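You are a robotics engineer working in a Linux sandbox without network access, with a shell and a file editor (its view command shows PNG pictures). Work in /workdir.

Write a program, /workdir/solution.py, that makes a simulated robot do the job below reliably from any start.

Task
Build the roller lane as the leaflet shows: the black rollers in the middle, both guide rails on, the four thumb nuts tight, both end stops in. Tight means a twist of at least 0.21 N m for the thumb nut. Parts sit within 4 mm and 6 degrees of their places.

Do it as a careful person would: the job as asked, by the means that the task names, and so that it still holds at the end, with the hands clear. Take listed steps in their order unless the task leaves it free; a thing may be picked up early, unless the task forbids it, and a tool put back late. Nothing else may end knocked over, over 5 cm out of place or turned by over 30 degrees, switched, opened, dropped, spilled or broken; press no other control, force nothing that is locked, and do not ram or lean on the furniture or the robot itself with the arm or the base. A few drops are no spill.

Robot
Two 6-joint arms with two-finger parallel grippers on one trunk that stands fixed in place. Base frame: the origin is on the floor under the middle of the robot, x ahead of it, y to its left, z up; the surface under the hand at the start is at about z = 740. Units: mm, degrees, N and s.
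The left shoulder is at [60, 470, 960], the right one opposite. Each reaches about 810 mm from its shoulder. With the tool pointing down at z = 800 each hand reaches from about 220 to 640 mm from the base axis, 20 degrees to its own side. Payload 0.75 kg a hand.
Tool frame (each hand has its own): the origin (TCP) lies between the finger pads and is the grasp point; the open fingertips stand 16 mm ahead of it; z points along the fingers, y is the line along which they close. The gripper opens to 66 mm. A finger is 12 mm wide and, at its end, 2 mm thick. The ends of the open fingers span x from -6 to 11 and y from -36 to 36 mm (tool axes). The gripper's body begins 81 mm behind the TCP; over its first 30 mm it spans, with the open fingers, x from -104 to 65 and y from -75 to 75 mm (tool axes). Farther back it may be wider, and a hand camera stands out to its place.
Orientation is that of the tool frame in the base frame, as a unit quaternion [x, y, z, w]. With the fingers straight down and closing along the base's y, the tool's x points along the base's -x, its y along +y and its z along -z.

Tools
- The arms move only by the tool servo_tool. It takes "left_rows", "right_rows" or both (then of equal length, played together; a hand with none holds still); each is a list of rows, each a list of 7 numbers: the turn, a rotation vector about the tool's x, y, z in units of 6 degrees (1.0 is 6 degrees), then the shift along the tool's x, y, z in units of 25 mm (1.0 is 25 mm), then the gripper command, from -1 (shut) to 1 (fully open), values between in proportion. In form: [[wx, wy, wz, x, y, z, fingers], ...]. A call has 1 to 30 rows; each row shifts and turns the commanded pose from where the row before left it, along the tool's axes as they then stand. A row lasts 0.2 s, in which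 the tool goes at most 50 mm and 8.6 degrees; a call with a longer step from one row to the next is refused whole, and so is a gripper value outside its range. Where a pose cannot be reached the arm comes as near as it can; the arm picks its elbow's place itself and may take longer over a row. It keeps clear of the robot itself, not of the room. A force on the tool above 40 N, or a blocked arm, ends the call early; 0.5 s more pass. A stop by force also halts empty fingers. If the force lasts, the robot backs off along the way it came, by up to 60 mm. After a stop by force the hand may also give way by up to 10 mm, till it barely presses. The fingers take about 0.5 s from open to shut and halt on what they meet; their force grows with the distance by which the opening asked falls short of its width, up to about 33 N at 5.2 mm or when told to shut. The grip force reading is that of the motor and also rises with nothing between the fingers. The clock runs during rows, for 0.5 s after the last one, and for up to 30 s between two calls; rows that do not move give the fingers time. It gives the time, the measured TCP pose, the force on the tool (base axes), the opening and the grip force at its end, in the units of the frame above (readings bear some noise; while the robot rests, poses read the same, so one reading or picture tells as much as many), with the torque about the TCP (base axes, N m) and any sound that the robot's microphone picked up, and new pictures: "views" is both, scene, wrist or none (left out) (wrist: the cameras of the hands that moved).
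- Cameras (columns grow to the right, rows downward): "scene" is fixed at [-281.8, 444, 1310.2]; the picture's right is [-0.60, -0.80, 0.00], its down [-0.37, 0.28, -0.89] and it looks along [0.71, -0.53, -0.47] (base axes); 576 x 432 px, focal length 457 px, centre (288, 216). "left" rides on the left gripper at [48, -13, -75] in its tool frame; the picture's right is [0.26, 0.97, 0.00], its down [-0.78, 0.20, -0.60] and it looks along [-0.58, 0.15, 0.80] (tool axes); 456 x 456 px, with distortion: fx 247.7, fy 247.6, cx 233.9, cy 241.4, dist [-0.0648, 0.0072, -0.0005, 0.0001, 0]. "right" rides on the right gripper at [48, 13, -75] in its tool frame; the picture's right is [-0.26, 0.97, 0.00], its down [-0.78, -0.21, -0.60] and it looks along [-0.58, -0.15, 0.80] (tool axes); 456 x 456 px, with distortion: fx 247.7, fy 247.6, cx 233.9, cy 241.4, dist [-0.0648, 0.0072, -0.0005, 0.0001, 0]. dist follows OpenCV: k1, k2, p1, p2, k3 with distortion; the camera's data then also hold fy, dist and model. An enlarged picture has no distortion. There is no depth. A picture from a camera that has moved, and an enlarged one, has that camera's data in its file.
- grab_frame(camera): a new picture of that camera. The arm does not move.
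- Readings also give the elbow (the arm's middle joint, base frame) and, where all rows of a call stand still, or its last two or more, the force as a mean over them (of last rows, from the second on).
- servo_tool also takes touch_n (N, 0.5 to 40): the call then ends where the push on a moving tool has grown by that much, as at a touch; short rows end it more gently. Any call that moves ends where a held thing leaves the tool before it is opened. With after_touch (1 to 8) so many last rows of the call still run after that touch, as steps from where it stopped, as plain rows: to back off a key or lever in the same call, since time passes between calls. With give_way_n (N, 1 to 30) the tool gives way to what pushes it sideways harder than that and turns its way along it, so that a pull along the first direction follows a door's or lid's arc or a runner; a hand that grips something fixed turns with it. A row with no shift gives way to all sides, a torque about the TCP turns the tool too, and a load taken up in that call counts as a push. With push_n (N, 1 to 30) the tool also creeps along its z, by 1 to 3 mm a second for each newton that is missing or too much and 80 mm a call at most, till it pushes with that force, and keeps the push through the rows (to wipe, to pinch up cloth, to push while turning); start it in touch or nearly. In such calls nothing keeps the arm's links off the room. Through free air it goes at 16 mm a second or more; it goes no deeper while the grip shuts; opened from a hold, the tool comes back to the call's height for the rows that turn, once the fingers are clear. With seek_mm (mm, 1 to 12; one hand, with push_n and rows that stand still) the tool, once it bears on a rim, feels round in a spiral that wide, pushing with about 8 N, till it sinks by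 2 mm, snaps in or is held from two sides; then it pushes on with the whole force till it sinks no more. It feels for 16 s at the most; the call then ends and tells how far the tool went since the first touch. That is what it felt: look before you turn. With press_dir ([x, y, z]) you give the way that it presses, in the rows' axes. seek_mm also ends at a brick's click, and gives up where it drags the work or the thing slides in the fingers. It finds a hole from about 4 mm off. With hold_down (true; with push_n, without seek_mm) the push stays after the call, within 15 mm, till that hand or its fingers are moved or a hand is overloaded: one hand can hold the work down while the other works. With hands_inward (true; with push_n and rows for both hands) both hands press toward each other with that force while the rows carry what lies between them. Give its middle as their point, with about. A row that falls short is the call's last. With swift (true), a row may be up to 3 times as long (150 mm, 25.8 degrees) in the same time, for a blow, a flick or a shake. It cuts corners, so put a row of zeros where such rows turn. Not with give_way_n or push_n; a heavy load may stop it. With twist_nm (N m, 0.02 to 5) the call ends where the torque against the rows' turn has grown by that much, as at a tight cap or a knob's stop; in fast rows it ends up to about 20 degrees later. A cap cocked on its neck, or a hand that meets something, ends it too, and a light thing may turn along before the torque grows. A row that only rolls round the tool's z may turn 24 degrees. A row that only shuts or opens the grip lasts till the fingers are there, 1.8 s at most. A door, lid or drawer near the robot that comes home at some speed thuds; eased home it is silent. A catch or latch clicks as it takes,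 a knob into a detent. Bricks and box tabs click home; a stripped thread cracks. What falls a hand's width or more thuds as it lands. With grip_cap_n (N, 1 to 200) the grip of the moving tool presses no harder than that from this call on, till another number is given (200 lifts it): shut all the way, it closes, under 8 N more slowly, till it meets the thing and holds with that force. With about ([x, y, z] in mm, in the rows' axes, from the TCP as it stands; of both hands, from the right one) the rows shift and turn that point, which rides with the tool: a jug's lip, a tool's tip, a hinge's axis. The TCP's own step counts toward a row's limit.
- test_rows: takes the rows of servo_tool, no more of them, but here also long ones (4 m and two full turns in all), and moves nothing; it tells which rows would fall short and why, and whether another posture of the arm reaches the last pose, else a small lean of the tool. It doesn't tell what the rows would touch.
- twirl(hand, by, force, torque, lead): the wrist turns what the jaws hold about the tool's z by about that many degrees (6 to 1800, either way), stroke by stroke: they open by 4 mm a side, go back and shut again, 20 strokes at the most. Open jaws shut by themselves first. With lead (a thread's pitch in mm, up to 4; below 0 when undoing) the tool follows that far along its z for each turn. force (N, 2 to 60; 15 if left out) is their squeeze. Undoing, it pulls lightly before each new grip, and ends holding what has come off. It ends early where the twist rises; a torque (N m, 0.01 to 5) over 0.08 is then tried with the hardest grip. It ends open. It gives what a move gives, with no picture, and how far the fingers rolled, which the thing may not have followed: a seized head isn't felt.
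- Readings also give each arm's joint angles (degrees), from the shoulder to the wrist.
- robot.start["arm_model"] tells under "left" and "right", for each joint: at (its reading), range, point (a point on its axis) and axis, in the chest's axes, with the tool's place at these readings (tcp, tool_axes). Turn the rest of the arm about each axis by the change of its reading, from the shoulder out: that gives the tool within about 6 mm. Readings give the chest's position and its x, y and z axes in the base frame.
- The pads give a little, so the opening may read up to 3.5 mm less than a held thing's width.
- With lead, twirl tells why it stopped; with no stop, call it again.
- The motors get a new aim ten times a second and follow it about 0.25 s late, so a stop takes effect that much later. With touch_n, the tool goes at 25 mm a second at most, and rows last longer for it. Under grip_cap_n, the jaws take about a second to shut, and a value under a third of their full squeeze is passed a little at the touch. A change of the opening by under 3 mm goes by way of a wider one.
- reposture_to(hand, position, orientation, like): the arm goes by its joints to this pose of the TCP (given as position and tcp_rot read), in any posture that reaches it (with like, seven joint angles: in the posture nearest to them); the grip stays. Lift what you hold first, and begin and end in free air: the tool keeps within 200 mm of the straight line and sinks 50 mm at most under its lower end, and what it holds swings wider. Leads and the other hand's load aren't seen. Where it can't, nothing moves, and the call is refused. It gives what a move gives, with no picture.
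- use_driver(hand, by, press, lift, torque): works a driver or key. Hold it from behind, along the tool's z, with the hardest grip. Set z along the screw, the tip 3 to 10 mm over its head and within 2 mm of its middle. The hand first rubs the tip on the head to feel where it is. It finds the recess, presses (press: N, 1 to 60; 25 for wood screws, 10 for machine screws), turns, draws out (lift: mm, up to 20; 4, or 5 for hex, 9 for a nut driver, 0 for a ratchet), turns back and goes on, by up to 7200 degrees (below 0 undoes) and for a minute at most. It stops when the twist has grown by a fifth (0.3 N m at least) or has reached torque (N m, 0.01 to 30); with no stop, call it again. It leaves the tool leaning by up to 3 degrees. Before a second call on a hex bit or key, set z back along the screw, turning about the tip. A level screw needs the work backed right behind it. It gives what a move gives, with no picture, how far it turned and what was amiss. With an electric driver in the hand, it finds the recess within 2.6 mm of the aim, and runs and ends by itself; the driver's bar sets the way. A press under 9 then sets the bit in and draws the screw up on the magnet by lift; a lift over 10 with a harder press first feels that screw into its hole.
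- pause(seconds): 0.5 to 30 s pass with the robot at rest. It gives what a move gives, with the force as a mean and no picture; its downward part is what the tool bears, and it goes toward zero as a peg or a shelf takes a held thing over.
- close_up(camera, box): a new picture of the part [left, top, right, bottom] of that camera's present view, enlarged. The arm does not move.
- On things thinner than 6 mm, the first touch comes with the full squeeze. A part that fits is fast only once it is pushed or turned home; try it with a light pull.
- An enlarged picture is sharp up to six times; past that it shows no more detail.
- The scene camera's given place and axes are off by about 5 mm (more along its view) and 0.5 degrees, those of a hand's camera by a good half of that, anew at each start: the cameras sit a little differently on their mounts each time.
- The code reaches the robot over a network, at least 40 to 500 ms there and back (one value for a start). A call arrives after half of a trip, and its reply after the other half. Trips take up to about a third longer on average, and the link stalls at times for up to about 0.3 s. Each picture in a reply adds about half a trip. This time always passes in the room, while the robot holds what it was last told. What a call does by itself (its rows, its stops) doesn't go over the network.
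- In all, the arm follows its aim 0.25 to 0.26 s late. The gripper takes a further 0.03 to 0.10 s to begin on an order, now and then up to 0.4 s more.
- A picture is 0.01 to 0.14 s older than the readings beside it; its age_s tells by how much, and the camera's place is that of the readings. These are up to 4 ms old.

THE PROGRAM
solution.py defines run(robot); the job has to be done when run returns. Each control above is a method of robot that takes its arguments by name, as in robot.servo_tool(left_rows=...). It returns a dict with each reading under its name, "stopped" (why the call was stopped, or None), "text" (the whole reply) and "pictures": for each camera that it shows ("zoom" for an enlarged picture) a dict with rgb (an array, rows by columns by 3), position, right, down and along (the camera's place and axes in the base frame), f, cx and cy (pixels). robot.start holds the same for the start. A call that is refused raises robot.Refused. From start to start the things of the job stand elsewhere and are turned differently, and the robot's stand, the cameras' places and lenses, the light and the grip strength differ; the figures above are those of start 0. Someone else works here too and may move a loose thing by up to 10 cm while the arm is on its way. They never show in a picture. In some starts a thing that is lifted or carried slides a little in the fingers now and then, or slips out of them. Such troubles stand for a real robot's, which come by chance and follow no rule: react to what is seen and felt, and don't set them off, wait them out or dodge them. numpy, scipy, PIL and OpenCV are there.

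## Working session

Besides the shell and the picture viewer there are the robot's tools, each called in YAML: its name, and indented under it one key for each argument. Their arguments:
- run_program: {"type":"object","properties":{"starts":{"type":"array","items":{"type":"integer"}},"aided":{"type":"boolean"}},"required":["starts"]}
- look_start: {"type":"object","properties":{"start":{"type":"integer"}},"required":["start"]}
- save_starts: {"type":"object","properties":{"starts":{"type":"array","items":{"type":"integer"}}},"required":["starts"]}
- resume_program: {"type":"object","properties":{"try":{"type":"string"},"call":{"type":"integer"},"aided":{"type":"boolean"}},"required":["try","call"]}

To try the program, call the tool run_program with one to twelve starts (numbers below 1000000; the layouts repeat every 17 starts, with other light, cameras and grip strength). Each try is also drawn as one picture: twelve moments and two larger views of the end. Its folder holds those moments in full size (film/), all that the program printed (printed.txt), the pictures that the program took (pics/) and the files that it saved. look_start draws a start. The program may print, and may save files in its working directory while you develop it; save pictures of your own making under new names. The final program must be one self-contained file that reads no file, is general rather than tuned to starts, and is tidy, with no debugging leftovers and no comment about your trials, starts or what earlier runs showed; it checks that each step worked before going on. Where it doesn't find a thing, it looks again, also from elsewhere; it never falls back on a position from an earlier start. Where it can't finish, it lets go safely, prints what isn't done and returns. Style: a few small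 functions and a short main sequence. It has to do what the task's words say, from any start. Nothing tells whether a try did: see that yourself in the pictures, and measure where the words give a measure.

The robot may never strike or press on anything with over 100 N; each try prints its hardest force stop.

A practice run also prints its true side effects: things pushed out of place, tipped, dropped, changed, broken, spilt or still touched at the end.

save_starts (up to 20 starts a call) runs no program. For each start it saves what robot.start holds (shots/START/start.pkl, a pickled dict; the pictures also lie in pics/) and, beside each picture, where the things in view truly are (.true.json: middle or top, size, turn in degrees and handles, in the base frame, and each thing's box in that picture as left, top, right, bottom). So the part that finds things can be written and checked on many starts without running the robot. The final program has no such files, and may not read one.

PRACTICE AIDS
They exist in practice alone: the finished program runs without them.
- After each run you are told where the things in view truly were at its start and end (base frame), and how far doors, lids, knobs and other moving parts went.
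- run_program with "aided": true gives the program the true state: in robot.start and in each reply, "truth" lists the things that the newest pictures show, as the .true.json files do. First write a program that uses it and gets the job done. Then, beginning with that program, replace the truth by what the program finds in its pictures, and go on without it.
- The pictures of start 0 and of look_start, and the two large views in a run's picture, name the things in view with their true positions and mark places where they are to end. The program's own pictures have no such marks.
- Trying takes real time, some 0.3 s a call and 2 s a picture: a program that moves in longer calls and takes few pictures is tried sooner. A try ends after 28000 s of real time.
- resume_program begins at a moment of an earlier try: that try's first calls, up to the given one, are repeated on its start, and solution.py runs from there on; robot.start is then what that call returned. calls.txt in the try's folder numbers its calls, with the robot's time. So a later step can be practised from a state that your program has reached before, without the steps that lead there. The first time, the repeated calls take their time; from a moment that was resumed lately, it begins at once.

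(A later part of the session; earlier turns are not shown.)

```bash
cd /workdir && cat src/h_hand.py src/i_carry.py
```

```text
# ---------------------------------------------------------------- grips and seats

def spun(axis, angles, cost=0.0, about=(0, 0, 0)):
    """Turns of a part about an axis through a point, each with what it costs."""
    return [(cost * abs(a), pose(about) @ pose(rotation=turn(axis, a)) @ pose(np.negative(about))) for a in angles]


def combined(first, second):
    return [(a + b, s @ t) for a, s in first for b, t in second]


def grips_along(places, height, leans, far, steep):
    grips = [((x / far) ** 2 + (lean / steep) ** 2, grip([x, 0, height], lean)) for x in places for lean in leans]
    return sorted(grips, key=lambda g: g[0])


class Kind:
    """How one kind of part is handled.

    It has its widths along y and z, its grips, the turns that leave it the same, the points that must fit, the shifts
    and turns that its seat leaves free, the turns by which a grip may be off, and odd grips for one fallen over.
    """

    def __init__(self, widths, grips, turns, points, play, rocking=((0.0, pose()),), odd_grips=()):
        self.widths, self.grips, self.turns, self.play = widths, grips, turns, np.array(play)
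        self.points, self.picks, self.odd_grips = np.array(points, float), combined(turns, rocking), list(odd_grips)

    def jaws(self, hold=SAME):
        """The part's width between the fingers in a grip, and how far they open to go round it."""
        width = self.widths[int(abs(hold[2, 1]) > .7)]
        return width, np.clip(width + 13, 22, OPEN) if width < 40 else OPEN


# The load (kg) times its lever (mm) that the pads keep from turning, for each newton of squeeze.
LEVERAGE = .5
FLIPS = spun(Z, (0, 180))
ROLLER = Kind((2 * ROLLER_RADIUS,) * 2, grips_along((0, -15, -30), 0, (-15, 0, 12, 24, 36, 45), 25, 40),
              combined(FLIPS, spun(X, range(-48, 49, 8), 1 / 60)), [(-BAR_X, 0, 0), (BAR_X, 0, 0)], (1, 0, 0, 0, 0, 0))
FIN_GRIPS = grips_along((0, -30, 30, -55, -65, -75, -83, -90, -99), 26, (-25, -12, 0, 15, 30, 40, 48), 60, 60)
FOOT_GRIPS = combined([(0, pose(2 * Z, turn(X, 90)))], grips_along((0, -30, 30, -60), 11, (-25, 0, 20, 40), 60, 60))
RAIL = Kind((5, RAIL_FOOT), FIN_GRIPS, FLIPS, [(-STUD_Y, 0, 0), (STUD_Y, 0, 0)], (1, 1, 0, 0, 0, 1),
            spun(X, (0, 7, -7, 14, -14), .12, (0, 0, 26)), FOOT_GRIPS)
RIM_GRIPS = [(0, grip([x, 0, z], lean + more))
             for x, z, lean in ((-72, 54, 90), (72, 54, -90), (-50, 16, 180), (50, 16, 180))
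             for more in (0, 22, -22, 45, -45)]
EAR_GRIPS = [(up / 2 + abs(lean) / 20, pose(54 * Z, turn(X, 90)) @ grip([x, 0, up], lean))
             for x in (-81.5, 81.5) for up, lean in ((3, 0), (4, 20), (4, -20), (6.2, 0), (7, 10), (7, -10))]
STOP = Kind((4, STOP_TOP - 25.5), grips_along((0, -30, 30, -60), 66, (-15, 0, 15, 30, 45), 70, 60), FLIPS,
            [(-80, 0, 25), (80, 0, 25)], (1, 1, 0, 1, 0, 0), spun(X, (0, 3, -3, 6, -6), .3, (0, 0, 66)),
            RIM_GRIPS + EAR_GRIPS)
KNURL_GRIPS = [((lean / (60 if lean > 0 else 14)) ** 2, grip([0, 0, 12 + abs(lean) / 14], lean))
               for lean in (0, 15, 25, 35, 42, 48, 54, -22)]
NUT = Kind((2 * NUT_RADIUS,) * 2, KNURL_GRIPS, spun(Z, range(0, 360, 6)), [(0, 0, 0)], (0, 0, 1, 0, 0, 0),
           odd_grips=[((12 - z) / 10, grip([0, 0, z], lean)) for lean in range(60, 301, 15) for z in (12, 9)])
KINDS = {"steel": ROLLER, "black": ROLLER, "rail": RAIL, "stop": STOP, "nut": NUT}


class Seat:
    """A place for a part, in lane axes, with the heights at which the part hovers, meets the rim and is in."""

    def __init__(self, name, kind, local, rim=0.0, hover=22.0, depth=1.0, turns=None, grips=None, giver=None):
        self.name, self.kind, self.local, self.rim, self.hover, self.depth = name, kind, local, rim, hover, depth
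        self.turns, self.grips, self.giver = turns or KINDS[kind].turns, grips or KINDS[kind].grips, giver


def rail_turns():
    """A rail also goes over its studs while it is rolled onto one edge of its foot."""
    rolled = spun(X, [0] + [s * a for a in (5, 9, *range(12, 37, 2)) for s in (1, -1)], 1 / 7, (0, 0, RAIL_FOOT / 2))
    return combined(FLIPS, [(cost ** 2, shifted(t, 12 * abs(t[2, 1]) * Z)) for cost, t in rolled])


ROLLER_SEATS = [Seat(f"{kind} roller {k + 1}", kind, pose([0, NOTCHES[k], AXLE_Z]), 10, 42)
                for k, kind in enumerate(("steel", "black", "black", "steel"))]
RAIL_SEATS = [Seat(f"{row} guide rail", "rail", pose([x, 0, BAR_TOP], ALONG), 21, 40, turns=rail_turns())
              for row, x in (("far", BAR_X), ("near", -BAR_X))]
NUT_SEATS = [Seat(f"{row} {side} thumb nut", "nut", pose([x, y, BAR_TOP + RAIL_FOOT]), 16.5, 32, 9.5)
             for side, y in (("right", -STUD_Y), ("left", STUD_Y)) for row, x in (("far", BAR_X), ("near", -BAR_X))]
STOP_SEATS = [Seat(f"{side} end stop", "stop", pose([0, y, STOP_Z]), 48, 62)
              for side, y in (("left", SLOT_Y), ("right", -SLOT_Y))]
SEATS = ROLLER_SEATS + RAIL_SEATS + NUT_SEATS + STOP_SEATS


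def free_stands(cell, kind):
    """The empty places in the holder for an end stop, and in the rack and the notches for a roller."""
    seats = [Seat("holder", kind, place, 16, 32) for place in HOLDER if kind == "stop"]
    if KINDS[kind] is ROLLER:
        seats += [Seat("notch", kind, seat.local, seat.rim, seat.hover) for seat in ROLLER_SEATS]
        seats += [Seat("rack", kind, place, 6, 35) for place in RACK]
    lying = cell.on(None) + cell.on(cell.frame)
    return [seat for seat in seats if all(gap(cell.frame.pose @ seat.local, p.pose)[0] > 30 for p in lying)]


def spare_seats(cell, part):
    """Free places in which a part can be left for a while."""
    kind, frame = part.kind, cell.frame.pose
    if kind not in ("nut", "rail"):
        return free_stands(cell, kind)
    places = [pose([x, y, 0], ALONG) for x in (-210, -165, -80, 0, 60) for y in range(-468, 469, 52)
              if x < -150 or abs(y) > 200]
    others = Hull(corners_of(*((b.solids, b.pose) for b in [cell.frame, cell.stands] + cell.parts if b is not part)))
    rooms = [Hull(corners_of((SHAPES[kind], frame @ place))).distances(others, frame[:3, :3]).min() for place in places]
    return [Seat("table", kind, place, turns=[(cost + max(45 - room, 0) / 20, t) for cost, t in KINDS[kind].turns])
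            for place, room in zip(places, rooms) if room > 18]


def near_edge(x):
    """The cost of handing a part over so near the table's edge that it could fall to the floor."""
    return max(TABLE_EDGE + 90 - x, 0) / 60


def meetings(cell, part):
    """Where a hand can hold out a roller or an end stop by one end, for the other hand to take."""
    if part.kind in ("nut", "rail"):
        return []
    height, places = (66, (-30, -60)) if part.kind == "stop" else (0, (-15, -30))
    grips = grips_along(places, height, (36, 45), 50, 100)
    middle = apply(inv(cell.frame.pose), cell.left.shoulder / 2 + cell.right.shoulder / 2)
    seats = []
    for x in middle[0] + np.array([265, 320, 375]):
        turns = [(cost + near_edge(x), t) for cost, t in spun(X, (0, 15, -15), .02, height * Z)]
        seats += [Seat("hand", part.kind, pose([x, middle[1], 165 - height], turn(Z, -90 * arm.side)),
                       hover=0, turns=turns, grips=grips, giver=arm) for arm in cell.arms if not arm.other.held]
    return seats if all(gap(cell.frame.pose @ s.local, part.pose)[0] > 35 for s in seats) else []


# ---------------------------------------------------------------- choosing a move

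class Move:
    """An arm takes a part with a grip and sets it in a seat; first and last are the part's turns at both ends."""

    def __init__(self, cost=np.inf, arm=None, part=None, seat=None, hold=None, first=None, last=None):
        self.cost, self.arm, self.part, self.seat = cost, arm, part, seat
        self.hold, self.first, self.last = hold, first, last

    def __lt__(self, other):
        return self.cost < other.cost


def easiest(arm, hold, where, turns, rise, obstacles, width, limit, *load):
    """Among the turns of a part at a place, the one in which the arm holds it best, and its cost."""
    options = []
    for cost, t in turns:
        tool = where @ t @ hold
        if cost < limit:
            cost += arm.strain(tool, *load)
        if cost < limit:
            options.append((cost + arm.strain(shifted(tool, rise * Z), *load) / 2, len(options), t, tool))
    for cost, _, t, tool in sorted(o for o in options if o[0] < limit):
        room = min(arm.clearance(shifted(tool, up * way_out(tool)), obstacles, width) for up in (0, 15))
        if room > 1.5:
            return cost + max(5 - room, 0) / 4, t
    return np.inf, None


def firm(cell, part, grips):
    """Those grips in which a part does not swing down."""
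    lever = LEVERAGE * cell.squeeze / MASSES[part.kind]
    return [(cost, hold) for cost, hold in grips if abs(apply(hold, PAD)[0]) < lever]


def choose(arm, part, seat, source=None, limit=np.inf):
    """The cheapest way for an arm to bring a part, from where it is or from a source, into a seat."""
    cell, kind, mass, best = arm.cell, KINDS[part.kind], MASSES[part.kind], Move(limit)
    held = arm.held is part and source is None
    at_seat = cell.obstacles(arm, [part], with_other=False)
    at_source = cell.obstacles(arm, [part], with_other=arm.other.held is part and source is None)
    for cost, hold in [(0.0, inv(part.local))] if held else firm(cell, part, seat.grips):
        cost += cell.whim()
        more, last = easiest(arm, hold, cell.frame.pose @ seat.local, seat.turns, seat.hover, at_seat,
                             kind.jaws(hold)[0] + 10, best.cost - cost, mass)
        cost, first = cost + more, None
        if not held and cost < best.cost:
            more, first = easiest(arm, hold, part.pose if source is None else source, kind.picks, 35, at_source,
                                  kind.jaws(hold)[1], best.cost - cost, mass, LIFTS)
            cost += more
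        best = min(best, Move(cost, arm, part, seat, hold, first, last))
    return best if best.arm else Move()


def cheapest(cell, parts, seat, limit=np.inf):
    best = Move(limit)
    for part in parts:
        for arm in cell.arms:
            if arm.held in (None, part) and seat.giver in (None, arm):
                best = min(best, choose(arm, part, seat, limit=best.cost))
    return best if best.arm else Move()


def any_grips(cell, part):
    """The moves, as yet without a seat, by which a hand gets hold of a part at all."""
    kind, mass = KINDS[part.kind], MASSES[part.kind]
    for arm in cell.arms:
        if arm.held is part:
            yield Move(0, arm, part, hold=inv(part.local))
        elif not arm.held:
            obstacles = cell.obstacles(arm, [part], with_other=arm.other.held is part)
            for cost, hold in firm(cell, part, kind.grips + kind.odd_grips):
                wide = kind.jaws(hold)[1]
                more, first = easiest(arm, hold, part.pose, kind.picks, 35, obstacles, wide, 6, mass, LIFTS)
                if first is not None:
                    yield Move(cost + more, arm, part, hold=hold, first=first)


def room_between(arm, kind, where, hold, other_hold):
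    """How near a hand comes to the other one, which holds a part, while it closes on that part or leaves it."""
    tool, (shut, wide) = where @ hold, kind.jaws(hold)
    other = arm.other.hull(where @ other_hold, kind.jaws(other_hold)[0])
    return min(arm.clearance(shifted(tool, back * way_out(tool)), other, width)
               for back, width in ((0, shut), (0, wide), (15, wide), (35, wide)))


def regrip(cell, part):
    """A move that takes a part with any grip, and holds it out for the other hand to take with a usual one."""
    kind, mass, dice, picks, options = KINDS[part.kind], MASSES[part.kind], cell.dice, list(any_grips(cell, part)), []
    picks = [pick for pick in picks if pick.arm.held is not part] or picks
    seconds = combined(kind.turns, firm(cell, part, kind.grips)[:12])
    middle = (cell.left.shoulder + cell.right.shoulder) / 2
    for rotation in Rotation.random(30000 if picks else 0, 0).as_matrix():
        pick, (cost, second) = picks[dice.integers(len(picks))], seconds[dice.integers(len(seconds))]
        at = [middle[0] + dice.uniform(270, 400), middle[1] + dice.uniform(-70, 70), TABLE_Z + 240]
        where = pose(at - rotation @ (pick.hold + second)[:3, 3] / 2, rotation)
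        tools = where @ pick.hold, where @ second
        if max(tool[2, 2] for tool in tools) < 0 and all(tool[2, 3] > TABLE_Z + 195 for tool in tools):
            cost += pick.cost + pick.arm.strain(tools[0], mass) + near_edge(apply(inv(cell.frame.pose), at)[0])
            if cost < np.inf:
                approach = [shifted(tools[1], back * way_out(tools[1])) for back in (0, 50)]
                cost += sum(pick.arm.other.strain(tool, mass, LIFTS) for tool in approach)
                options.append((cost, len(options), pick, where, second))
    for cost, _, pick, where, second in sorted(o for o in options if o[0] < np.inf):
        hands = (pick.arm, pick.hold, second), (pick.arm.other, second, pick.hold)
        if all(room_between(arm, kind, where, *both) > 3 for arm, *both in hands):
            seat = Seat("hand", part.kind, inv(cell.frame.pose) @ where, hover=0)
            return Move(cost, pick.arm, part, seat, pick.hold, pick.first, SAME)
    return Move()


def plan(cell, seat, first=()):
    """The next move toward filling a seat: into it, or to a place where the part can be taken anew."""
    parts = [p for p in cell.parts if p.kind == seat.kind and p not in cell.built.values()]
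    parts = [p for p in parts if p in (cell.left.held, cell.right.held)] or first or parts
    if not parts:
        raise Trouble(f"no part is known for the {seat.name}")
    best = cheapest(cell, parts, seat)
    for detour, stages in ((1.5, meetings), (2.5, spare_seats)):
        onward = [(choose(arm, parts[0], seat, cell.frame.pose @ stage.local, best.cost - detour), stage)
                  for stage in stages(cell, parts[0]) for arm in cell.arms
                  if arm is not stage.giver and best.cost > detour]
        for later, stage in sorted((o for o in onward if o[0].arm), key=lambda o: o[0].cost):
            move = cheapest(cell, parts, stage, best.cost - detour - later.cost)
            move.cost += detour + later.cost
            best = min(best, move)
    best = best if best.arm else min(regrip(cell, part) for part in parts)
    if best.arm is None:
        raise Trouble(f"no hand can bring a part to the place of the {seat.name}")
    return best


# ---------------------------------------------------------------- taking and placing

def holds(arm):
    """Whether the fingers stand as far apart as the part that they should hold is wide."""
    return abs(arm.opening - KINDS[arm.held.kind].jaws(inv(arm.held.local))[0]) < 4.5 and arm.opening > 1.5


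def looseness(hold):
    """Which of a part's shifts and turns a grip leaves to friction: 1 for these, 0 for the others."""
    closing = np.abs(hold[:3, 1]).round()
    return np.r_[1 - closing, closing]


def seen_in_hand(arm, part):
    """Looks, with this arm's camera first, how a part sits in the fingers that hold it."""
    doubt = np.where(looseness(inv(part.local)), [3, 3, 3, 4, 4, 4], [.5, .5, .5, 1.5, 1, 1])
    return locate(arm.cell, close_looks(arm, part), part, doubt)


def slide(arm, goal, width=None, step=6.0):
    """Moves a tool along a straight line near things."""
    if arm.play(arm.line(goal, step), width):
        raise Trouble(f"the {arm.name} hand was stopped")


def let_go(arm):
    """Opens the fingers a little and draws them off."""
    arm.held = None
    arm.relax()
    arm.set_fingers(min(arm.opening + 12, OPEN))
    arm.play(arm.line(shifted(arm.pose, 35 * way_out(arm.pose)), 6))


def sight(arm, part):
    """Looks from close by whether a part, and what lies round it, still are where they were."""
    cell, believed, count = arm.cell, part.pose, len(arm.cell.parts)
    if part is arm.other.held:
        there = seen_in_hand(arm, part)
    else:
        near = [p for p in cell.on(None) if p is not part
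                and np.linalg.norm(np.vstack(corners_of((p.solids, p.pose))) - part.position, axis=1).min() < 130]
        confirm(cell, [cell.picture(arm)], [part], near)
        if part.kind == "rail" and part in cell.parts and gap(believed, part.pose)[0] > 3:
            cell.forget(part)
        trace("sight", part.kind, to_twist(inv(believed) @ part.pose), agreement(cell.edges, part), error_of(cell, part))  #dbg
        there = len(cell.parts) == count
    if not there:
        raise Trouble("things are not where they were")


def reach_for(move):
    """Brings the open fingers round a part, looking at it on the way. Returns the pose of the grip."""
    arm, part = move.arm, move.part
    grasp = lambda: part.pose @ move.first @ move.hold
    above = lambda up: shifted(grasp(), up * way_out(grasp()))
    arm.width = OPEN
    travel(arm, next((above(up) for up in (65, 50) if arm.strain(above(up)) < np.inf), above(35)))
    sight(arm, part)
    slide(arm, above(28), KINDS[part.kind].jaws(move.hold)[1], 8)
    arm.settle(above(28), 1.5)
    sight(arm, part)
    slide(arm, above(4), step=5)
    arm.correct(arm.goal, [PAD])
    slide(arm, grasp())
    arm.settle(grasp())
    if np.linalg.norm(arm.miss(grasp(), [PAD])) > 4:
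        raise Trouble(f"the fingers do not get down to the {part.kind}")
    return grasp()


def take(move):
    """Grips a part, from the table or from the other hand, and lifts it."""
    arm, part, giving = move.arm, move.part, move.arm.other.held is move.part
    if not giving:
        park(arm.other)
    grasp = reach_for(move)
    arm.set_fingers(0)
    trace("gripped", part.kind, to_twist(inv(grasp) @ arm.pose), arm.opening)  #dbg
    slid = to_twist(move.hold @ inv(arm.pose) @ part.pose @ move.first) * looseness(move.hold)
    before = part.local, part.parent
    part.local, part.parent, arm.held = inv(move.hold) @ from_twist(slid), arm.tool, part
    if not holds(arm):
        part.local, part.parent = before
        let_go(arm)
        if not giving:
            arm.cell.forget(part)
        raise Trouble(f"the fingers missed the {part.kind}")
    if giving:
        let_go(arm.other)
        park(arm.other)
    else:
        slide(arm, shifted(grasp, 35 * Z), step=5)


def wiggle(arm, points, radius):
    """Joint steps that take the points round a small circle, and swing a long part to and fro."""
    arms = apply(arm.pose, points)
    across = cross(Z, arms - arms.mean(0)) / max(np.ptp(arms, axis=0).max() / 2, 1)
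    return [arm.steps(points, radius * (np.cos(a) * X + np.sin(a) * Y + np.sin(1.5 * a) * across), shoulder_cost=30)
            for a in np.arange(16) * np.pi / 4]


def lower(arm, seat, where, press=8.0):
    """Lowers the held part straight into a seat, feeling round where it rests on the rim. Tells whether it went in."""
    part = arm.held
    goal, points = where @ inv(part.local), apply(part.local, KINDS[part.kind].points)
    height = lambda: -arm.miss(goal, points)[:, 2].mean()
    level = (apply(arm.goal, points) - apply(goal, points))[:, 2].mean()
    lag, waits, stalls = 0.0, 0, 0
    while height() > seat.depth + (stalls > 0) * (11 if seat in RAIL_SEATS else 2.5):
        before, off = height(), np.linalg.norm(arm.miss(goal, points)[:, :2], axis=1).max()
        free = before > seat.rim - 2.5
        arm.correct(shifted(goal, before * Z), points, .6 if free else .45, 0 if free else .8, shoulder_cost=15)
        if before > seat.rim + 2:
            lag = min(before - level, 20)
        if seat.rim + 1 < before < seat.rim + 6 and off > (.8 if seat.kind in ("nut", "rail") else 1.4) and waits < 5:
            waits += 1
        else:
            level = max(level - np.clip((before - seat.rim - 4) / 2, 2.5, 6), before - lag - press)
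        q = arm.angles(shifted(goal, level * Z))
        path = [q + step for step in wiggle(arm, points, .7 + .3 * stalls)] if stalls else []
        if stalls > 7 or arm.play(path + [q]) or not holds(arm) or off > 12:
            return False
        pressing = before - lag - level > press - .5
        stalls = stalls + 1 if pressing and before - height() < .7 else 0
        trace("   down %.1f h %.1f lag %.1f stalls %d" % (level, height(), lag, stalls), arm.miss(goal, points)[:, :2].ravel())  #dbg
    return True


def tip_upright(arm, rolled):
    """Lets go of a rolled rail that sticks on the tips of its studs, and pushes its fin upright with one finger."""
    arm.held = None
    arm.relax()
    arm.set_fingers(arm.opening + 10)
    wrist = pose(apply(arm.pose, -HAND * Z))
    arm.play(arm.line(wrist @ pose(rotation=turn(Y, 5 * np.sign(rolled[0, 2]))) @ inv(wrist) @ arm.pose, 2))


def misfit(part, where, seat):
    """How far a part is from sitting in a seat: sideways and in height (mm), and in tilt (degrees)."""
    points = KINDS[part.kind].points
    miss = min((apply(part.pose, points) - apply(where @ t, points) for _, t in FLIPS), key=np.linalg.norm)
    if KINDS[part.kind] is ROLLER:
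        return np.abs(miss @ where[:3, 1]).max(), miss[:, 2].max() - seat.depth, 0
    tilt = np.degrees(np.arccos(np.clip(part.pose[2, 2], -1, 1)))
    return np.linalg.norm(miss[:, :2], axis=1).max(), miss[:, 2].mean() - seat.depth, tilt


def sits(part, where, seat, doubt=0.0):
    sideways, high, tilt = misfit(part, where, seat)
    return sideways < 4.5 + doubt and high < 2 + doubt and tilt < 5.5 + doubt


def claim(cell):
    """Counts as built the parts that sit in their seats, and takes them to be exactly there but for their play."""
    for seat in SEATS:
        home, kind = cell.frame.pose @ seat.local, KINDS[seat.kind]
        for part in cell.on(None) + cell.on(cell.frame):
            if cell.built.get(seat, part) is part and part.kind == seat.kind and sits(part, home, seat):
                exact = min((home @ t for _, t in kind.turns), key=lambda t: gap(t, part.pose)[1])
                part.put(exact @ from_twist(to_twist(inv(exact) @ part.pose) * kind.play), cell.frame, part.cov)
                cell.built[seat] = part


def release(move):
    """Lets go of a part that is down in its seat, and looks whether it comes to sit there."""
    arm, part, seat, cell = move.arm, move.part, move.seat, move.arm.cell
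    home = cell.frame.pose @ seat.local
    where = home @ move.last
    if seat in RAIL_SEATS and abs(where[0, 2]) > .3 and part.position[2] > where[2, 3] + 3:
        tip_upright(arm, where)
    at_rest = min((t for _, t in KINDS[part.kind].turns), key=lambda t: gap(t, move.last)[1])
    part.put(shifted(home, (seat.depth - 1) * Z) @ at_rest, None, part.cov)
    let_go(arm)
    for _ in range(3):
        if not locate(cell, close_looks(arm, part), part, (1.5, 1.5, 3, 4, 2, .7)):
            cell.forget(part)
            raise Trouble(f"the {part.kind} did not stay where it was put")
        trace("PLACED", seat.name, misfit(part, home, seat), error_of(cell, part))  #dbg
        if seat.name == "table" or sits(part, home, seat):
            return claim(cell)
        cell.call("pause", seconds=10)
    raise Trouble(f"the {part.kind} does not sit right")


def place(move):
    """Sets the held part in its seat. One that has turned too far in the fingers is kept for another move."""
    arm, part, seat = move.arm, move.part, move.seat
    where = arm.cell.frame.pose @ seat.local @ move.last
    hover = lambda: shifted(where, seat.hover * Z) @ inv(part.local)
    park(arm.other)
    travel(arm, hover())
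    if seat.hover == 0:
        return
    with suppress(Trouble):
        look_at(arm.other, apply(shifted(where, seat.rim * Z), KINDS[part.kind].points) - 6 * X)
    if not seen_in_hand(arm, part):
        raise Trouble(f"the {part.kind} is not seen in the fingers")
    trace("in hand", error_of(arm.cell, part))  #dbg
    if arm.strain(hover()) + arm.strain(where @ inv(part.local)) < np.inf:
        slide(arm, hover())
        if not lower(arm, seat, where):
            raise Trouble(f"the {part.kind} does not go in")
        release(move)


def carry_out(move):
    trace("MOVE", move.arm.name, move.part.kind, move.part.position, "->", move.seat.name, move.seat.local[:3, 3], "cost", move.cost, "grip", move.hold[0, 3], np.degrees(np.arcsin(move.hold[0, 2])), "tilt", np.degrees(np.arccos(move.last[2, 2])), "call", move.arm.cell.n)  #dbg
    if move.arm.held is not move.part:
        take(move)
    place(move)


def put_aside(cell, part):
    """Brings a part to the handiest free place."""
    best = Move()
    for spare in spare_seats(cell, part):
        best = min(best, cheapest(cell, [part], spare, best.cost))
    best = best if best.arm else regrip(cell, part)
    if best.arm is None:
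        raise Trouble(f"there is no place to leave the {part.kind}")
    carry_out(best)
```

```bash
cd /workdir && cat src/j_nut.py src/k_main.py
```

```text
# ---------------------------------------------------------------- turning a nut

TIGHT, (NUT_WIDTH, NUT_OPENING) = .21, NUT.jaws()


class Wrench:
    """A hand that turns a nut on its stud, stroke by stroke, by orbiting round it."""

    def __init__(self, arm, home, hold):
        self.arm, self.home, self.hold = arm, home, hold
        self.first, self.length = self.widest_arc()

    def pose(self, height, angle):
        return shifted(self.home, height * Z) @ pose(rotation=turn(Z, angle)) @ self.hold

    def widest_arc(self, step=5):
        """The first angle and the length of the best stroke."""
        arm, costs = self.arm, []
        nuts = [p for p in arm.cell.parts if gap(p.pose, self.home)[0] < 20]
        obstacles = arm.cell.obstacles(arm, nuts, with_other=False)
        for angle in range(0, 360, step):
            low, high = self.pose(0, angle), self.pose(14, angle)
            cost = max(arm.strain(low), arm.strain(high))
            costs.append(cost if cost < 1.2 and arm.clearance(low, obstacles, NUT_OPENING) > 1 else np.inf)
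        for count in range(130 // step, 2, -1):
            sums = sum(np.roll(costs, k) for k in range(count + 1))
            if sums.min() < np.inf:
                return step * int(sums.argmin()), step * count
        return 0, 0

    def stroke(self, height, length, width=0.0, halting=False):
        """Grips the nut, turns it clockwise, lets go and swings back. Returns the twists at its halts and its end."""
        arm, first, wide = self.arm, self.first - (self.length - length) / 2, NUT_OPENING
        angles = np.linspace(first, first - length, int(length / 7.5) + 2)
        path = [arm.angles(self.pose(max(height - PITCH * (first - a) / 360, 0), a)) for a in angles]
        start, again = self.pose(max(height, 0), first), self.pose(max(height - PITCH * length / 360, 0), first)
        if np.linalg.norm(arm.miss(start, [PAD])) > 2.2 or gap(arm.goal, start)[1] > 3:
            slide(arm, start, wide)
            arm.settle(start, 2.2, tries=4)
        twists = []
        for leg in [path[:1] * 3 + path[1:2]] + [[q] for q in path[2:]] if halting else [path[:1] * 3 + path[1:]]:
            if arm.play(leg, width) or abs(arm.opening - max(width, NUT_WIDTH)) > 4.5:
                raise Trouble("the fingers lost the nut")
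            twists.append(arm.torque[2])
        gripped, twist = arm.opening, max(twists)  #dbg
        if halting: trace("   halts", width, twists)  #dbg
        trace("   stroke h %.1f len %d op %.1f twist %.2f lag %.1f" % (height, length, gripped, twist, to_twist(self.pose(height, first - length) @ inv(arm.pose))[5]), arm.miss(self.pose(max(height, 0), first - length), [PAD])[0])  #dbg
        if arm.play(path[-1:] * 3 + path[-2:0:-1] + [arm.angles(again)], wide):
            raise Trouble("the fingers caught on the nut")
        arm.correct(again, [PAD], .5, shoulder_cost=2.5)
        return twists

    def run_down(self, height):
        """Turns the nut down from a height, at last in short strokes. Tells whether it then resists as if tight."""
        short, twist, resisted = min(44, self.length), 0, 0
        while height > 3 or (height > -.3 and twist < 1.2 * TIGHT):
            length = self.length if height > .7 else short
            twist = self.stroke(height, length)[0]
            height -= PITCH * length / 360
        friction = np.mean(self.stroke(height, short, NUT_OPENING, halting=True))
        for _ in range(8):
            resisted = resisted + 1 if max(self.stroke(height, short, halting=True)) - friction > TIGHT else 0
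            if resisted == 2:
                return True
        return False

    def inspect(self, nut):
        """Looks, from just above it, how high the nut is over its seat."""
        arm, above = self.arm, self.pose(nut.position[2] - self.home[2, 3] + 22, self.first - self.length / 2)
        if gap(arm.goal, above)[0] < 40:
            slide(arm, shifted(arm.goal, (above[2, 3] - arm.goal[2, 3]) * Z))
        else:
            travel(arm, above)
        if not locate(arm.cell, close_looks(arm, nut, helped=False), nut, (.5, .5, 3, .5, .5, .1)):
            arm.cell.forget(nut)
            raise Trouble("the nut is not seen on its stud")
        height = nut.position[2] - self.home[2, 3]
        trace("HEIGHT", height, error_of(arm.cell, nut))  #dbg
        nut.put(shifted(self.home, max(height, 0) * Z), nut.parent, nut.cov)
        return height


def tighten(cell, seat):
    """Runs a nut down its stud till it sits on the rail and resists with the twist that is asked for."""
    nut, home = cell.built[seat], cell.frame.pose @ seat.local
    options = [(Wrench(arm, home, hold), cost) for arm in cell.arms for cost, hold in NUT.grips]
    wrench = max(options, key=lambda o: o[0].length * (1 - cell.whim() / 2) - 15 * o[1])[0]
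    if not wrench.length:
        raise Trouble(f"no hand can turn the {seat.name}")
    trace("WRENCH", wrench.arm.name, wrench.first, wrench.length, np.degrees(np.arcsin(wrench.hold[0, 2])), "call", cell.n)  #dbg
    park(wrench.arm.other)
    wrench.arm.width = NUT_OPENING
    height = wrench.inspect(nut)
    travel(wrench.arm, wrench.pose(height + 22, wrench.first))
    wrench.arm.settle(wrench.pose(height + 22, wrench.first), 1.5)
    resists = wrench.run_down(height)
    nut.put(home, nut.parent, nut.cov)
    if wrench.inspect(nut) > 2.2 or not resists:
        raise Trouble(f"the {seat.name} is not tight yet")
    cell.tight.add(seat)


# ---------------------------------------------------------------- the job

def recover(cell):
    """Draws the hands away from the work, and finds again what was lost."""
    for arm in cell.arms:
        if arm.held and not holds(arm):
            cell.forget(arm.held)
            arm.held = None
        if arm.clearance(arm.pose, cell.obstacles(arm), load=arm.held) < 12:
            if arm.held:
                arm.play(arm.line(shifted(arm.pose, 40 * Z), 5))
            else:
                let_go(arm)
    if cell.missing():
        with suppress(Trouble):
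            survey(cell)
        claim(cell)


def insist(cell, step, *arguments):
    """Does a step, recovering and trying again for as long as that gets the job on."""
    cell.setbacks, most = 0, cell.progress
    while True:
        try:
            if cell.setbacks:
                recover(cell)
            return step(cell, *arguments)
        except Trouble as trouble:
            trace("TROUBLE", trouble, "call", cell.n)  #dbg
            cell.setbacks, most = 1 + cell.setbacks * (cell.progress <= most), max(most, cell.progress)
            if cell.setbacks > 7:
                raise


def empty_hands(cell, but=None):
    """Puts down what the hands hold, but for one kind of part."""
    for arm in cell.arms:
        if arm.held and arm.held.kind != but:
            put_aside(cell, arm.held)


def in_the_way(cell, seat):
    """The loose parts that lie in a seat or, for a roller's seat, anywhere between the bars and their ends."""
    inside = [box((-60, 60), (-220, 220), (0, 30), "table")] * (seat in ROLLER_SEATS)
    room = Hull(corners_of((SHAPES[seat.kind], cell.frame.pose @ seat.local), (inside, cell.frame.pose)))
    return [p for p in cell.on(None) if Hull(corners_of((p.solids, p.pose))).distances(room, p.pose[:3, :3]).min() < 0]


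def fill(cell, seat):
    """Brings a part into a seat, in as many moves as that takes."""
    for _ in range(8):
        if seat in cell.built:
            return
        blocking = in_the_way(cell, seat)
        empty_hands(cell, but=None if blocking else seat.kind)
        fitting = [p for p in blocking if p.kind == seat.kind][:1]
        if len(blocking) > len(fitting):
            put_aside(cell, next(p for p in blocking if p not in fitting))
        else:
            carry_out(plan(cell, seat, fitting))
    raise Trouble(f"the {seat.name} does not get to its place")


def review(cell, seats):
    """Looks from above whether the parts of a step all still sit in their seats."""
    for arm in cell.arms:
        look_at(arm, apply(cell.frame.pose, [[0, arm.side * 120, BAR_TOP]]), 300, 55)
    confirm(cell, [cell.picture(arm) for arm in cell.arms], [cell.built[seat] for seat in seats])
    for seat in seats:
        trace("REVIEW", seat.name, seat in cell.built and [misfit(cell.built[seat], cell.frame.pose @ seat.local, seat), agreement(cell.edges, cell.built[seat])])  #dbg
        if seat in cell.built and not sits(cell.built[seat], cell.frame.pose @ seat.local, seat, doubt=2):
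            cell.forget(cell.built[seat])
    claim(cell)
    if any(seat not in cell.built for seat in seats):
        raise Trouble(f"a {seats[0].kind} has left its place")


def complete(cell, seats):
    """Does one step of the leaflet."""
    for seat in seats:
        fill(cell, seat)
        if seat in NUT_SEATS and seat not in cell.tight:
            tighten(cell, seat)
    if seats is not NUT_SEATS:
        review(cell, seats)


def withdraw(cell):
    """Puts down what the hands still hold, and takes them clear."""
    empty_hands(cell)
    for arm in cell.arms:
        park(arm)


def build(cell):
    find_station(cell)
    sort_rollers(cell)
    insist(cell, survey)
    for seats in (ROLLER_SEATS, RAIL_SEATS, NUT_SEATS, STOP_SEATS):
        insist(cell, complete, seats)


def run(robot):
    cell = Cell(robot)
    for stage in (build, lambda cell: insist(cell, withdraw)):
        try:
            stage(cell)
        except Trouble as trouble:
            print("Stopped:", trouble)
    undone = [seat.name for seat in SEATS if seat not in cell.built or (seat in NUT_SEATS and seat not in cell.tight)]
    print("Not done: " + ", ".join(undone) if undone else "The roller lane is built.")
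```

```bash
cd /workdir && cat src/d_arm.py src/e_cell.py src/f_move.py
```

```text
# ---------------------------------------------------------------- the arms

OPEN, PAD, ROW_UNITS = 66.0, np.array([2.5, 0, 10]), np.repeat([25, 6], 3)


def as_rows(command, poses, width):
    """The rows that lead the commanded pose through some poses, and where they leave it."""
    rows = []
    for goal in poses:
        step = (to_twist(inv(command) @ goal) / ROW_UNITS).round(3)
        command = command @ from_twist(step * ROW_UNITS)
        rows.append(np.r_[step[3:], step[:3], np.clip(width / 33 - 1, -1, 1)].tolist())
    return rows, command


def camera_pose(data):
    u, _, v = np.linalg.svd(np.c_[data["right"], data["down"], data["along"]])
    return pose(data["position"], u @ v)


class Slack:
    """Learns from pictures how far a tool truly lies from where its motors read it."""

    # Joint zeros, sag, gear errors, the place of the frame, that of the fingers, and what drifts as the arm moves.
    SIGMA = np.r_[[1.0, 1.5, 2, 3, 3, 3], [.3] * 4, [.15] * 12, [15, 15, 4, .3, .3, 1.2], [.4, .3, .5, .15, .15, .15],
                  [.05, .05, .06, .12, .12, .12], [.25] * 3]
    DRIFT = slice(34, 43)

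    def __init__(self, shoulder):
        self.shoulder, self.at = shoulder, None
        self.mean, self.cov = np.zeros(len(self.SIGMA)), np.diag(self.SIGMA ** 2)

    def features(self, read):
        q = joints(self.shoulder, read)
        per_joint, p, back = jacobian(self.shoulder, q), read[:3, 3], read[:3, :3].T
        _, axes, points = links(self.shoulder, q)
        sag = (axes * cross(p - 110 * read[:3, 2] - points, -Z)).sum(1)[1:5] / [300, 200, 100, 100]
        base = np.block([[back, back @ np.radians(cross(np.eye(3), p - [500, 0, TABLE_Z])).T], [0 * back, back]])
        q = np.radians(q)
        return np.hstack([per_joint, per_joint[:, 1:5] * sag, per_joint * np.sin(q), per_joint * np.cos(q),
                          base, np.eye(6), per_joint, np.eye(6)[:, :3]])

    def moved(self, read):
        """Lets the local part of what was learnt fade with the way gone."""
        if self.at is not None:
            far, turned = gap(self.at, read)
            keep = np.ones(len(self.mean))
            keep[self.DRIFT] = np.exp(-far / 200 - turned / 50)
            self.mean = self.mean * keep
            self.cov = self.cov * np.outer(keep, keep) + np.diag((1 - keep ** 2) * self.SIGMA ** 2)
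        self.at = read

    def true(self, read):
        return read @ from_twist(self.features(read) @ self.mean)

    def read(self, true, rounds=3):
        read = true
        for _ in range(rounds):
            read = true @ inv(from_twist(self.features(read) @ self.mean))
        return read

    def doubt(self, read):
        f = self.features(read)
        return f @ self.cov @ f.T + spread(.15, .05)

    def learn(self, read, seen, seen_cov):
        f, doubt = self.features(read), self.doubt(read)
        gain = self.cov @ f.T @ np.linalg.inv(doubt)
        self.mean = self.mean + gain @ (to_twist(inv(read) @ seen) - f @ self.mean)
        self.cov = self.cov - gain @ (doubt - seen_cov) @ gain.T


class Arm:
    """One arm with its gripper and camera. Poses are true ones unless they are called read or command."""

    def __init__(self, cell, name):
        self.cell, self.name, self.side = cell, name, 1 if name == "left" else -1
        start = cell.robot.start
        self.shoulder = np.add(start["chest position"], start["arm_model"][name]["point"][1])
        self.slack = Slack(self.shoulder)
        self.tool, self.limbs = Body(PALM), Body()
        self.fingers = [Body(solids, parent=self.tool) for solids in FINGERS]
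        self.bodies = self.fingers + [self.tool, self.limbs]
        self.width, self.held, self.played = OPEN, None, 0
        self.note(start)
        self.command = self.read
        self.relax()
        self.camera = Body(local=inv(self.read) @ camera_pose(start["pictures"][name]), parent=self.tool,
                           cov=spread(2.5, 2, 3, .35, .35, .35))

    def note(self, reply):
        """Takes in the readings of a reply."""
        get = lambda key: reply[f"{self.name}_{key}"]
        self.read = pose(get("position"), Rotation.from_quat(get("tcp_rot")).as_matrix())
        self.posture, self.q = list(get("joint angles")), joints(self.shoulder, self.read)
        self.opening, self.torque = get("opening"), np.array(get("ft_torque"))
        self.cell.squeeze = max(self.cell.squeeze, get("finger_force"))
        self.force, self.torque, self.grip_force = np.array(get("wrist_force")), np.array(self.torque), get("finger_force")  #dbg
        self.slack.moved(self.read)
        self.tool.local, self.tool.cov = self.slack.true(self.read), self.slack.doubt(self.read)
        for side, finger in zip((-1, 1), self.fingers):
            finger.local = pose([0, side * self.opening / 2, 0])
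        self.limbs.solids = [Solid(*ends, "hand", sharp=False) for ends in limb_ends(self.shoulder, self.q)]

    @property
    def pose(self):
        return self.tool.local

    @property
    def other(self):
        return self.cell.right if self.side > 0 else self.cell.left

    @property
    def mass(self):
        return MASSES[self.held.kind] if self.held else 0.0

    def relax(self):
        """Aims at where the arm is, so that it pushes on nothing."""
        self.target, self.aim, self.way, self.trim = self.q, self.q, np.zeros(6), np.zeros(6)

    def anchor(self):
        """Sets the robot's commanded pose anew, at where the arm is."""
        self.relax()
        command = links(self.shoulder, self.q + lead(self.shoulder, self.q, 0, self.mass))[0]
        with suppress(Trouble):
            self.cell.call("reposture_to", hand=self.name, position=command[:3, 3].tolist(), like=self.posture,
                           orientation=Rotation.from_matrix(command[:3, :3]).as_quat().tolist())
            self.command, self.played = command, 0

    def angles(self, goal):
        return joints(self.shoulder, self.slack.read(goal))

    def rows(self, q, width):
        """The rows toward these joint angles, each joint led by as much as its friction holds it back."""
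        ahead = q + self.trim
        turning = np.abs(ahead - self.aim) > [.03, .2, .06, .06, .06, .06]
        self.way = np.where(turning, np.sign(ahead - self.aim), self.way)
        led = (ahead + lead(self.shoulder, q, self.way, self.mass)).clip(JOINT_LOW, JOINT_HIGH)
        start, command = self.command, links(self.shoulder, led)[0]
        far, turned = gap(start, command)
        n = int(max(far / 45, turned / 8.3)) + 1
        rows, self.command = as_rows(start, [blend(start, command, (k + 1) / n) for k in range(n)], width)
        self.aim, self.target, self.width, self.played = np.where(turning, ahead, self.aim), q, width, self.played + n
        return rows

    def can_follow(self, path):
        """Whether the robot finds a path within its reach and clear of itself."""
        poses = [links(self.shoulder, q)[0] for q in path[::-(len(path) // 30 + 1)][::-1]]
        rows = as_rows(self.command, poses, self.width)[0]
        return "fall short" not in self.cell.call("test_rows", **{f"{self.name}_rows": rows})["text"]

    def play(self, path, widths=None, **options):
        """Runs through joint angles. Tells whether it was stopped."""
        widths = np.broadcast_to(self.width if widths is None else widths, len(path))
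        rows = [row for q, width in zip(path, widths) for row in self.rows(q, float(width))]
        for k in range(0, len(rows), 30):
            reply = self.cell.call("servo_tool", **{f"{self.name}_rows": rows[k:k + 30]}, **options)
            if "the robot's body" in reply["text"]:
                self.cell.trunk.local = shifted(self.cell.trunk.local, 3 * (X + Z))
            if reply["stopped"] or "out of reach" in reply["text"]:
                for arm in self.cell.arms:
                    arm.command = arm.read
                    arm.anchor()
                return True
        return False

    def set_fingers(self, width, **options):
        return self.play([self.target] * 2, width, **options)

    @property
    def goal(self):
        """The pose that the arm was last sent to."""
        return self.slack.true(links(self.shoulder, self.target)[0])

    def line(self, goal, step=8.0):
        """Joint angles along a straight line to a pose."""
        start, end = links(self.shoulder, self.target)[0], self.slack.read(goal)
        far, turned = gap(start, end)
        n = int(max(far / step, 3 * turned / step)) + 1
        return [joints(self.shoulder, blend(start, end, (k + 1) / n)) for k in range(n)]

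    def room(self, read, mass, bearable):
        """How far a pose and a load leave the arm from each of its limits; from 1 on it is at ease."""
        q, far = joints(self.shoulder, read), np.linalg.norm(read[:3, 3] - HAND * read[:3, 2] - self.shoulder)
        return np.array([(602 - far) / 25, (far - 200) / 60, (69.6 - q[1]) / 5, (110 - abs(q[3])) / 60,
                         (q[4] - 12) / 20, (121 - q[4]) / 15, (168 - abs(q[5])) / 30, (125 - abs(q[0])) / 20,
                         (bearable - sum(burden(self.shoulder, q, mass))) / 2.2])

    def strain(self, goal, mass=0.0, bearable=HOLDS):
        """How near to its limits a pose and a load take the arm: 0 is easy, infinite is out of reach."""
        if np.linalg.norm(goal[:3, 3] - HAND * goal[:3, 2] - self.shoulder) > 635:
            return np.inf
        room = self.room(self.slack.read(goal, 1), mass, bearable)
        return np.inf if room.min() < 0 else ((1 - room).clip(0) ** 2).sum()

    def hull(self, goal, width=None, load=None):
        """The arm with the tool at a pose and a load in the fingers."""
        half = (self.width if width is None else width) / 2
        corners = [ends.reshape(-1, 3) for ends in limb_ends(self.shoulder, joints(self.shoulder, goal))]
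        corners += corners_of((PALM, goal), *zip(FINGERS, [goal @ pose(side * half * Y) for side in (-1, 1)]))
        return Hull(corners + (corners_of((load.solids, goal @ load.local)) if load else []))

    def clearance(self, goal, obstacles, width=None, load=None):
        """How far the arm, with the tool at a pose, is from touching anything."""
        distances = self.hull(goal, width, load).distances(obstacles, goal[:3, :3])
        return min(distances[:len(PALM) + 2].min() - 4, distances.min())

    def miss(self, goal, points):
        """How far some points that ride on the tool are from where the goal puts them."""
        return apply(goal, points) - apply(self.pose, points)

    def steps(self, points, shifts, tilt=(0, 0, 0), shoulder_cost=5.0):
        """Joint steps that shift points on the tool, with as little tilt and work for the sticky shoulder as may be."""
        j = jacobian(self.shoulder, self.q)
        rates = [self.pose[:3, :3] @ (j[:3] + np.radians(cross(j[3:].T, p)).T) for p in points]
        weight = np.tile([1, 1, .6], len(points)) / np.sqrt(len(points))
        a = np.vstack([np.vstack(rates) * weight[:, None], j[3:], np.diag([.7, shoulder_cost, .7, .5, .5, .3])])
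        return np.linalg.lstsq(a, np.r_[np.ravel(shifts) * weight, tilt, np.zeros(6)], rcond=None)[0]

    def correct(self, goal, points, gain=.7, play=0.0, **more):
        """Trims the command by a share of what these points miss their places by, beyond some play."""
        miss = self.miss(goal, points)
        miss *= (1 - play / np.linalg.norm(miss, axis=1, keepdims=True).clip(1e-6)).clip(0)
        self.trim = self.trim + gain * self.steps(points, miss, to_twist(inv(self.pose) @ goal)[3:], **more)

    def settle(self, goal, within=1.0, tries=8):
        """Corrects the command till the pads rest where the goal puts them, asking a little less with each try."""
        for k in range(tries):
            if np.linalg.norm(self.miss(goal, [PAD]) * [1, 1, .6]) < within + k / 5:
                return
            self.correct(goal, [PAD], shoulder_cost=2.5)
            if self.play([self.angles(goal)]):
                return


# ---------------------------------------------------------------- the work place

class Cell:
    """The robot, and what it knows of the things on the table."""

    def __init__(self, robot):
        self.robot = robot
        self.frame = Body(frame_solids(), pose([520, 0, TABLE_Z]))
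        self.stands = Body(stand_solids(), parent=self.frame)
        self.bounds = Body(bound_solids(), parent=self.frame)
        self.beyond = Body(beyond_solids(), parent=self.frame)
        self.trunk = Body(trunk_solids(), pose(robot.start["chest position"]))
        self.parts, self.built, self.tight, self.losses = [], {}, set(), []
        self.setbacks, self.dice, self.squeeze = 0, np.random.default_rng(0), 20.0
        self.arms = self.left, self.right = Arm(self, "left"), Arm(self, "right")
        self.scene_camera = Body(local=camera_pose(robot.start["pictures"]["scene"]), cov=spread(20, 1))

    def call(self, tool, **arguments):
        try:
            reply = getattr(self.robot, tool)(**arguments)
        except self.robot.Refused as refusal:
            raise Trouble(f"{tool} was refused: {refusal}")
        if "left_position" in reply:
            for arm in self.arms:
                arm.note(reply)
        return reply

    @property
    def progress(self):
        return len(self.built) + len(self.tight)

    def whim(self):
        """A random cost, which makes the choices differ after repeated setbacks."""
        return self.dice.uniform(0, .5 * np.clip(self.setbacks - 1, 0, 3))

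    def add(self, kind, where, parent=None):
        self.parts.append(Body(SHAPES[kind], kind=kind))
        self.parts[-1].put(where, parent, spread(3, 3, 2, 2, 2, 2))
        return self.parts[-1]

    def forget(self, part):
        self.parts.remove(part)
        self.losses.append(apply(inv(self.frame.pose), part.position)[:2])
        self.built = {seat: p for seat, p in self.built.items() if p is not part}

    def on(self, parent):
        """The parts that ride on the frame or on a tool or, for None, lie loose."""
        return [p for p in self.parts if p.parent is parent]

    def missing(self):
        return [kind for kind, count in COUNTS.items() if sum(p.kind == kind for p in self.parts) < count]

    def bodies(self):
        return [self.frame, self.stands, self.beyond] + self.parts + self.left.bodies + self.right.bodies

    def obstacles(self, arm, skip=(), with_other=True):
        """What an arm must keep clear of."""
        things = [self.frame, self.stands, self.bounds, self.trunk] + self.parts + arm.other.bodies * with_other
        return Hull(corners_of(*((b.solids, b.pose) for b in things if b not in skip and not b.rides_on(arm.tool))))

    def picture(self, arm=None, around=None):
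        """A picture from a hand's camera or the scene camera, enlarged around some points if they are given."""
        name, camera = (arm.name, arm.camera) if arm else ("scene", self.scene_camera)
        if around is not None:
            whole = Picture(self.robot.start["pictures"][name], camera)
            pixels = whole.project(around)[0]
            zoom = np.clip((whole.size / (np.ptp(pixels, axis=0) + 24)).min(), 1, 6)
            half = whole.size / zoom / 2
            middle = np.clip((pixels.min(0) + pixels.max(0)) / 2, half, whole.size - half)
            if zoom > 1.15:
                corners = np.r_[middle - half, middle + half].round().astype(int).tolist()
                return Picture(self.call("close_up", camera=name, box=corners)["pictures"]["zoom"], camera)
        return Picture(self.call("grab_frame", camera=name)["pictures"][name], camera)

    def measure(self, pictures, parts=(), learn=True):
        """Fits these parts, and the hands and cameras that matter, to the pictures. Returns the matched edges."""
        arms = [a for a in self.arms if any(b.rides_on(a.tool) for b in [*(p.camera for p in pictures), *parts])]
        carriers = [a.tool for a in arms] + [self.scene_camera] * any(p.camera is self.scene_camera for p in pictures)
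        believed = [b.local for b in carriers]
        fingers = [finger for arm in arms for finger in arm.fingers if arm.held]
        wanted = [self.frame, self.stands, *parts, *self.on(self.frame), *fingers]
        edges, covs = fit(pictures, self.bodies(), wanted, [*carriers, *parts])
        shifts = [(part, lengthwise(edges, part)) for part in parts if part.kind != "nut"]
        if any(shift for _, shift in shifts):
            trace("   lengthwise", [(p.kind, s) for p, s in shifts])  #dbg
            for part, shift in shifts:
                part.local = part.local @ pose(shift * X)
            priors = believed + [p.local for p in parts]
            edges, covs = fit(pictures, self.bodies(), wanted, [*carriers, *parts], priors=priors)
        if learn and agreement(edges)[0] > .5:
            for arm, cov in zip(arms, covs):
                arm.slack.learn(arm.read, arm.pose, cov)
                arm.tool.cov = arm.slack.doubt(arm.read)
        else:
            for body, local in zip(carriers, believed):
                body.local = local
        return edges


# ---------------------------------------------------------------- finding a way

def grip(point, lean):
    """Tool pose on a part: the pads at this point of it, closing along its y, the fingers leaning toward its x."""
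    rotation = turn(Y, -lean) @ np.diag([-1.0, 1, -1])
    return pose(point - rotation @ PAD, rotation)


def way_out(tool):
    """The direction in which the fingers slide off a thing: as steeply as can be or, in free air, straight back."""
    return unit(Z - tool[:3, 1] * tool[2, 1]) if tool[2, 3] < TABLE_Z + 185 else -tool[:3, 2]


def raised(arm, tool, by):
    """A pose higher up, drawn toward the shoulder as far as the reach demands."""
    inward = unit((arm.shoulder - tool[:3, 3]) * [1, 1, 0])
    poses = (shifted(tool, by * Z + back * inward) for back in (0, 10, 25, 50, -25, -60))
    return next((p for p in poses if arm.strain(p) < np.inf), None)


def routes(arm, goal):
    """Ways to a pose as corners in the joints: straight, over what is in the way, and drawn toward the shoulder."""
    here, end = arm.goal, arm.angles(goal)
    for up, down in ((0, 0), (0, 40), (40, 0), (40, 40), (0, 90), (90, 0), (90, 40), (40, 90), (90, 90), (150, 150)):
        lifted = [raised(arm, tool, by) for tool, by in ((here, up), (goal, down)) if by]
        if all(tool is not None for tool in lifted):
            yield [arm.target] + [arm.angles(tool) for tool in lifted] + [end]
    dice = np.random.default_rng(0)
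    for _ in range(60):
        vias = [q + dice.normal([0, -18, 12, 0, 10, 0], [12, 14, 14, 10, 15, 15]) for q in (arm.target, end)]
        if all(arm.strain(arm.slack.true(links(arm.shoulder, q)[0])) < np.inf for q in vias):
            yield [arm.target, *vias, end]


def travel(arm, goal):
    """Takes an arm to a pose through free air."""
    if arm.played > 200:
        arm.anchor()
    obstacles, margin = arm.cell.obstacles(arm), 28 if arm.held and arm.held.kind == "rail" else 18
    room = lambda tool: arm.clearance(tool, obstacles, load=arm.held)
    ends = [(tool[:3, 3], room(tool)) for tool in (arm.goal, goal)]
    best = (-margin / 2, None)
    for corners in routes(arm, goal):
        path, worst = [q for a, b in zip(corners, corners[1:]) for q in sweep(arm.shoulder, a, b)], 0.0
        for tool in (arm.slack.true(links(arm.shoulder, q)[0]) for q in path):
            needed = min([margin] + [least - 3 + .15 * np.linalg.norm(tool[:3, 3] - p) for p, least in ends])
            worst = min(worst, room(tool) - needed)
            if worst < best[0]:
                break
        if worst > best[0] and arm.can_follow(path):
            best = (worst, path)
        if best[0] == 0:
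            break
    if best[1] is None:
        raise Trouble(f"no free way for the {arm.name} arm")
    arm.trim = np.zeros(6)
    if arm.play(best[1]):
        raise Trouble(f"the {arm.name} arm was stopped on its way")
    trace("travel", arm.name, len(best[1]), best[0], arm.q - arm.target)  #dbg


def park(arm):
    """Takes an arm to its own side, out of the other one's way."""
    goal = pose(arm.shoulder + [290, -arm.side * 40, 20], turn(Z, -arm.side * 8) @ np.diag([-1.0, 1, -1]))
    if max(gap(arm.goal, goal)) > 15:
        travel(arm, goal)


def look_at(arm, points, near=220.0, slope=40.0):
    """Takes a hand to where its camera has a free view of these points, at best from so near and so steeply."""
    cell, middle, options = arm.cell, np.mean(points, axis=0), []
    for azimuth in range(0, 360, 20):
        for steep in (22, 35, 50, 65, 80):
            rotation = turn(Z, azimuth) @ turn(Y, steep - 70) @ np.diag([-1.0, 1, -1])
            sight = rotation @ turn(Y, -20) @ Z
            for far in near * np.array([.8, 1, 1.3, 1.7, 2.2]):
                tool = pose(middle - far * sight - rotation @ arm.camera.local[:3, 3], rotation)
                options.append((abs(np.log(far / near)) * 1.5 + abs(steep - slope) / 60 + cell.whim(), tool))
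    options.sort(key=lambda o: o[0])
    obstacles = cell.obstacles(arm)
    sight = [b for b in cell.bodies() if not b.rides_on(arm.tool) and b is not arm.limbs]
    best = (np.inf, None)
    for cost, tool in options:
        if cost > best[0]:
            break
        q = joints(arm.shoulder, tool)
        awkward = np.maximum([abs(q[0]) - 60, q[2] - 125, abs(q[5]) - 110], 0) / [20, 20, 80]
        cost += arm.strain(tool) + awkward.sum()
        if cost < best[0]:
            eye = (tool @ arm.camera.local)[:3, 3]
            hidden = cast(sight, eye, unit(points - eye))[0] < np.linalg.norm(points - eye, axis=1) - 3
            cost += 4 * hidden.mean()
            if cost < best[0] and arm.clearance(tool, obstacles, load=arm.held) > 35:
                best = (cost, tool)
    if best[1] is None:
        raise Trouble(f"the {arm.name} camera finds no place to look from")
    travel(arm, best[1])
```

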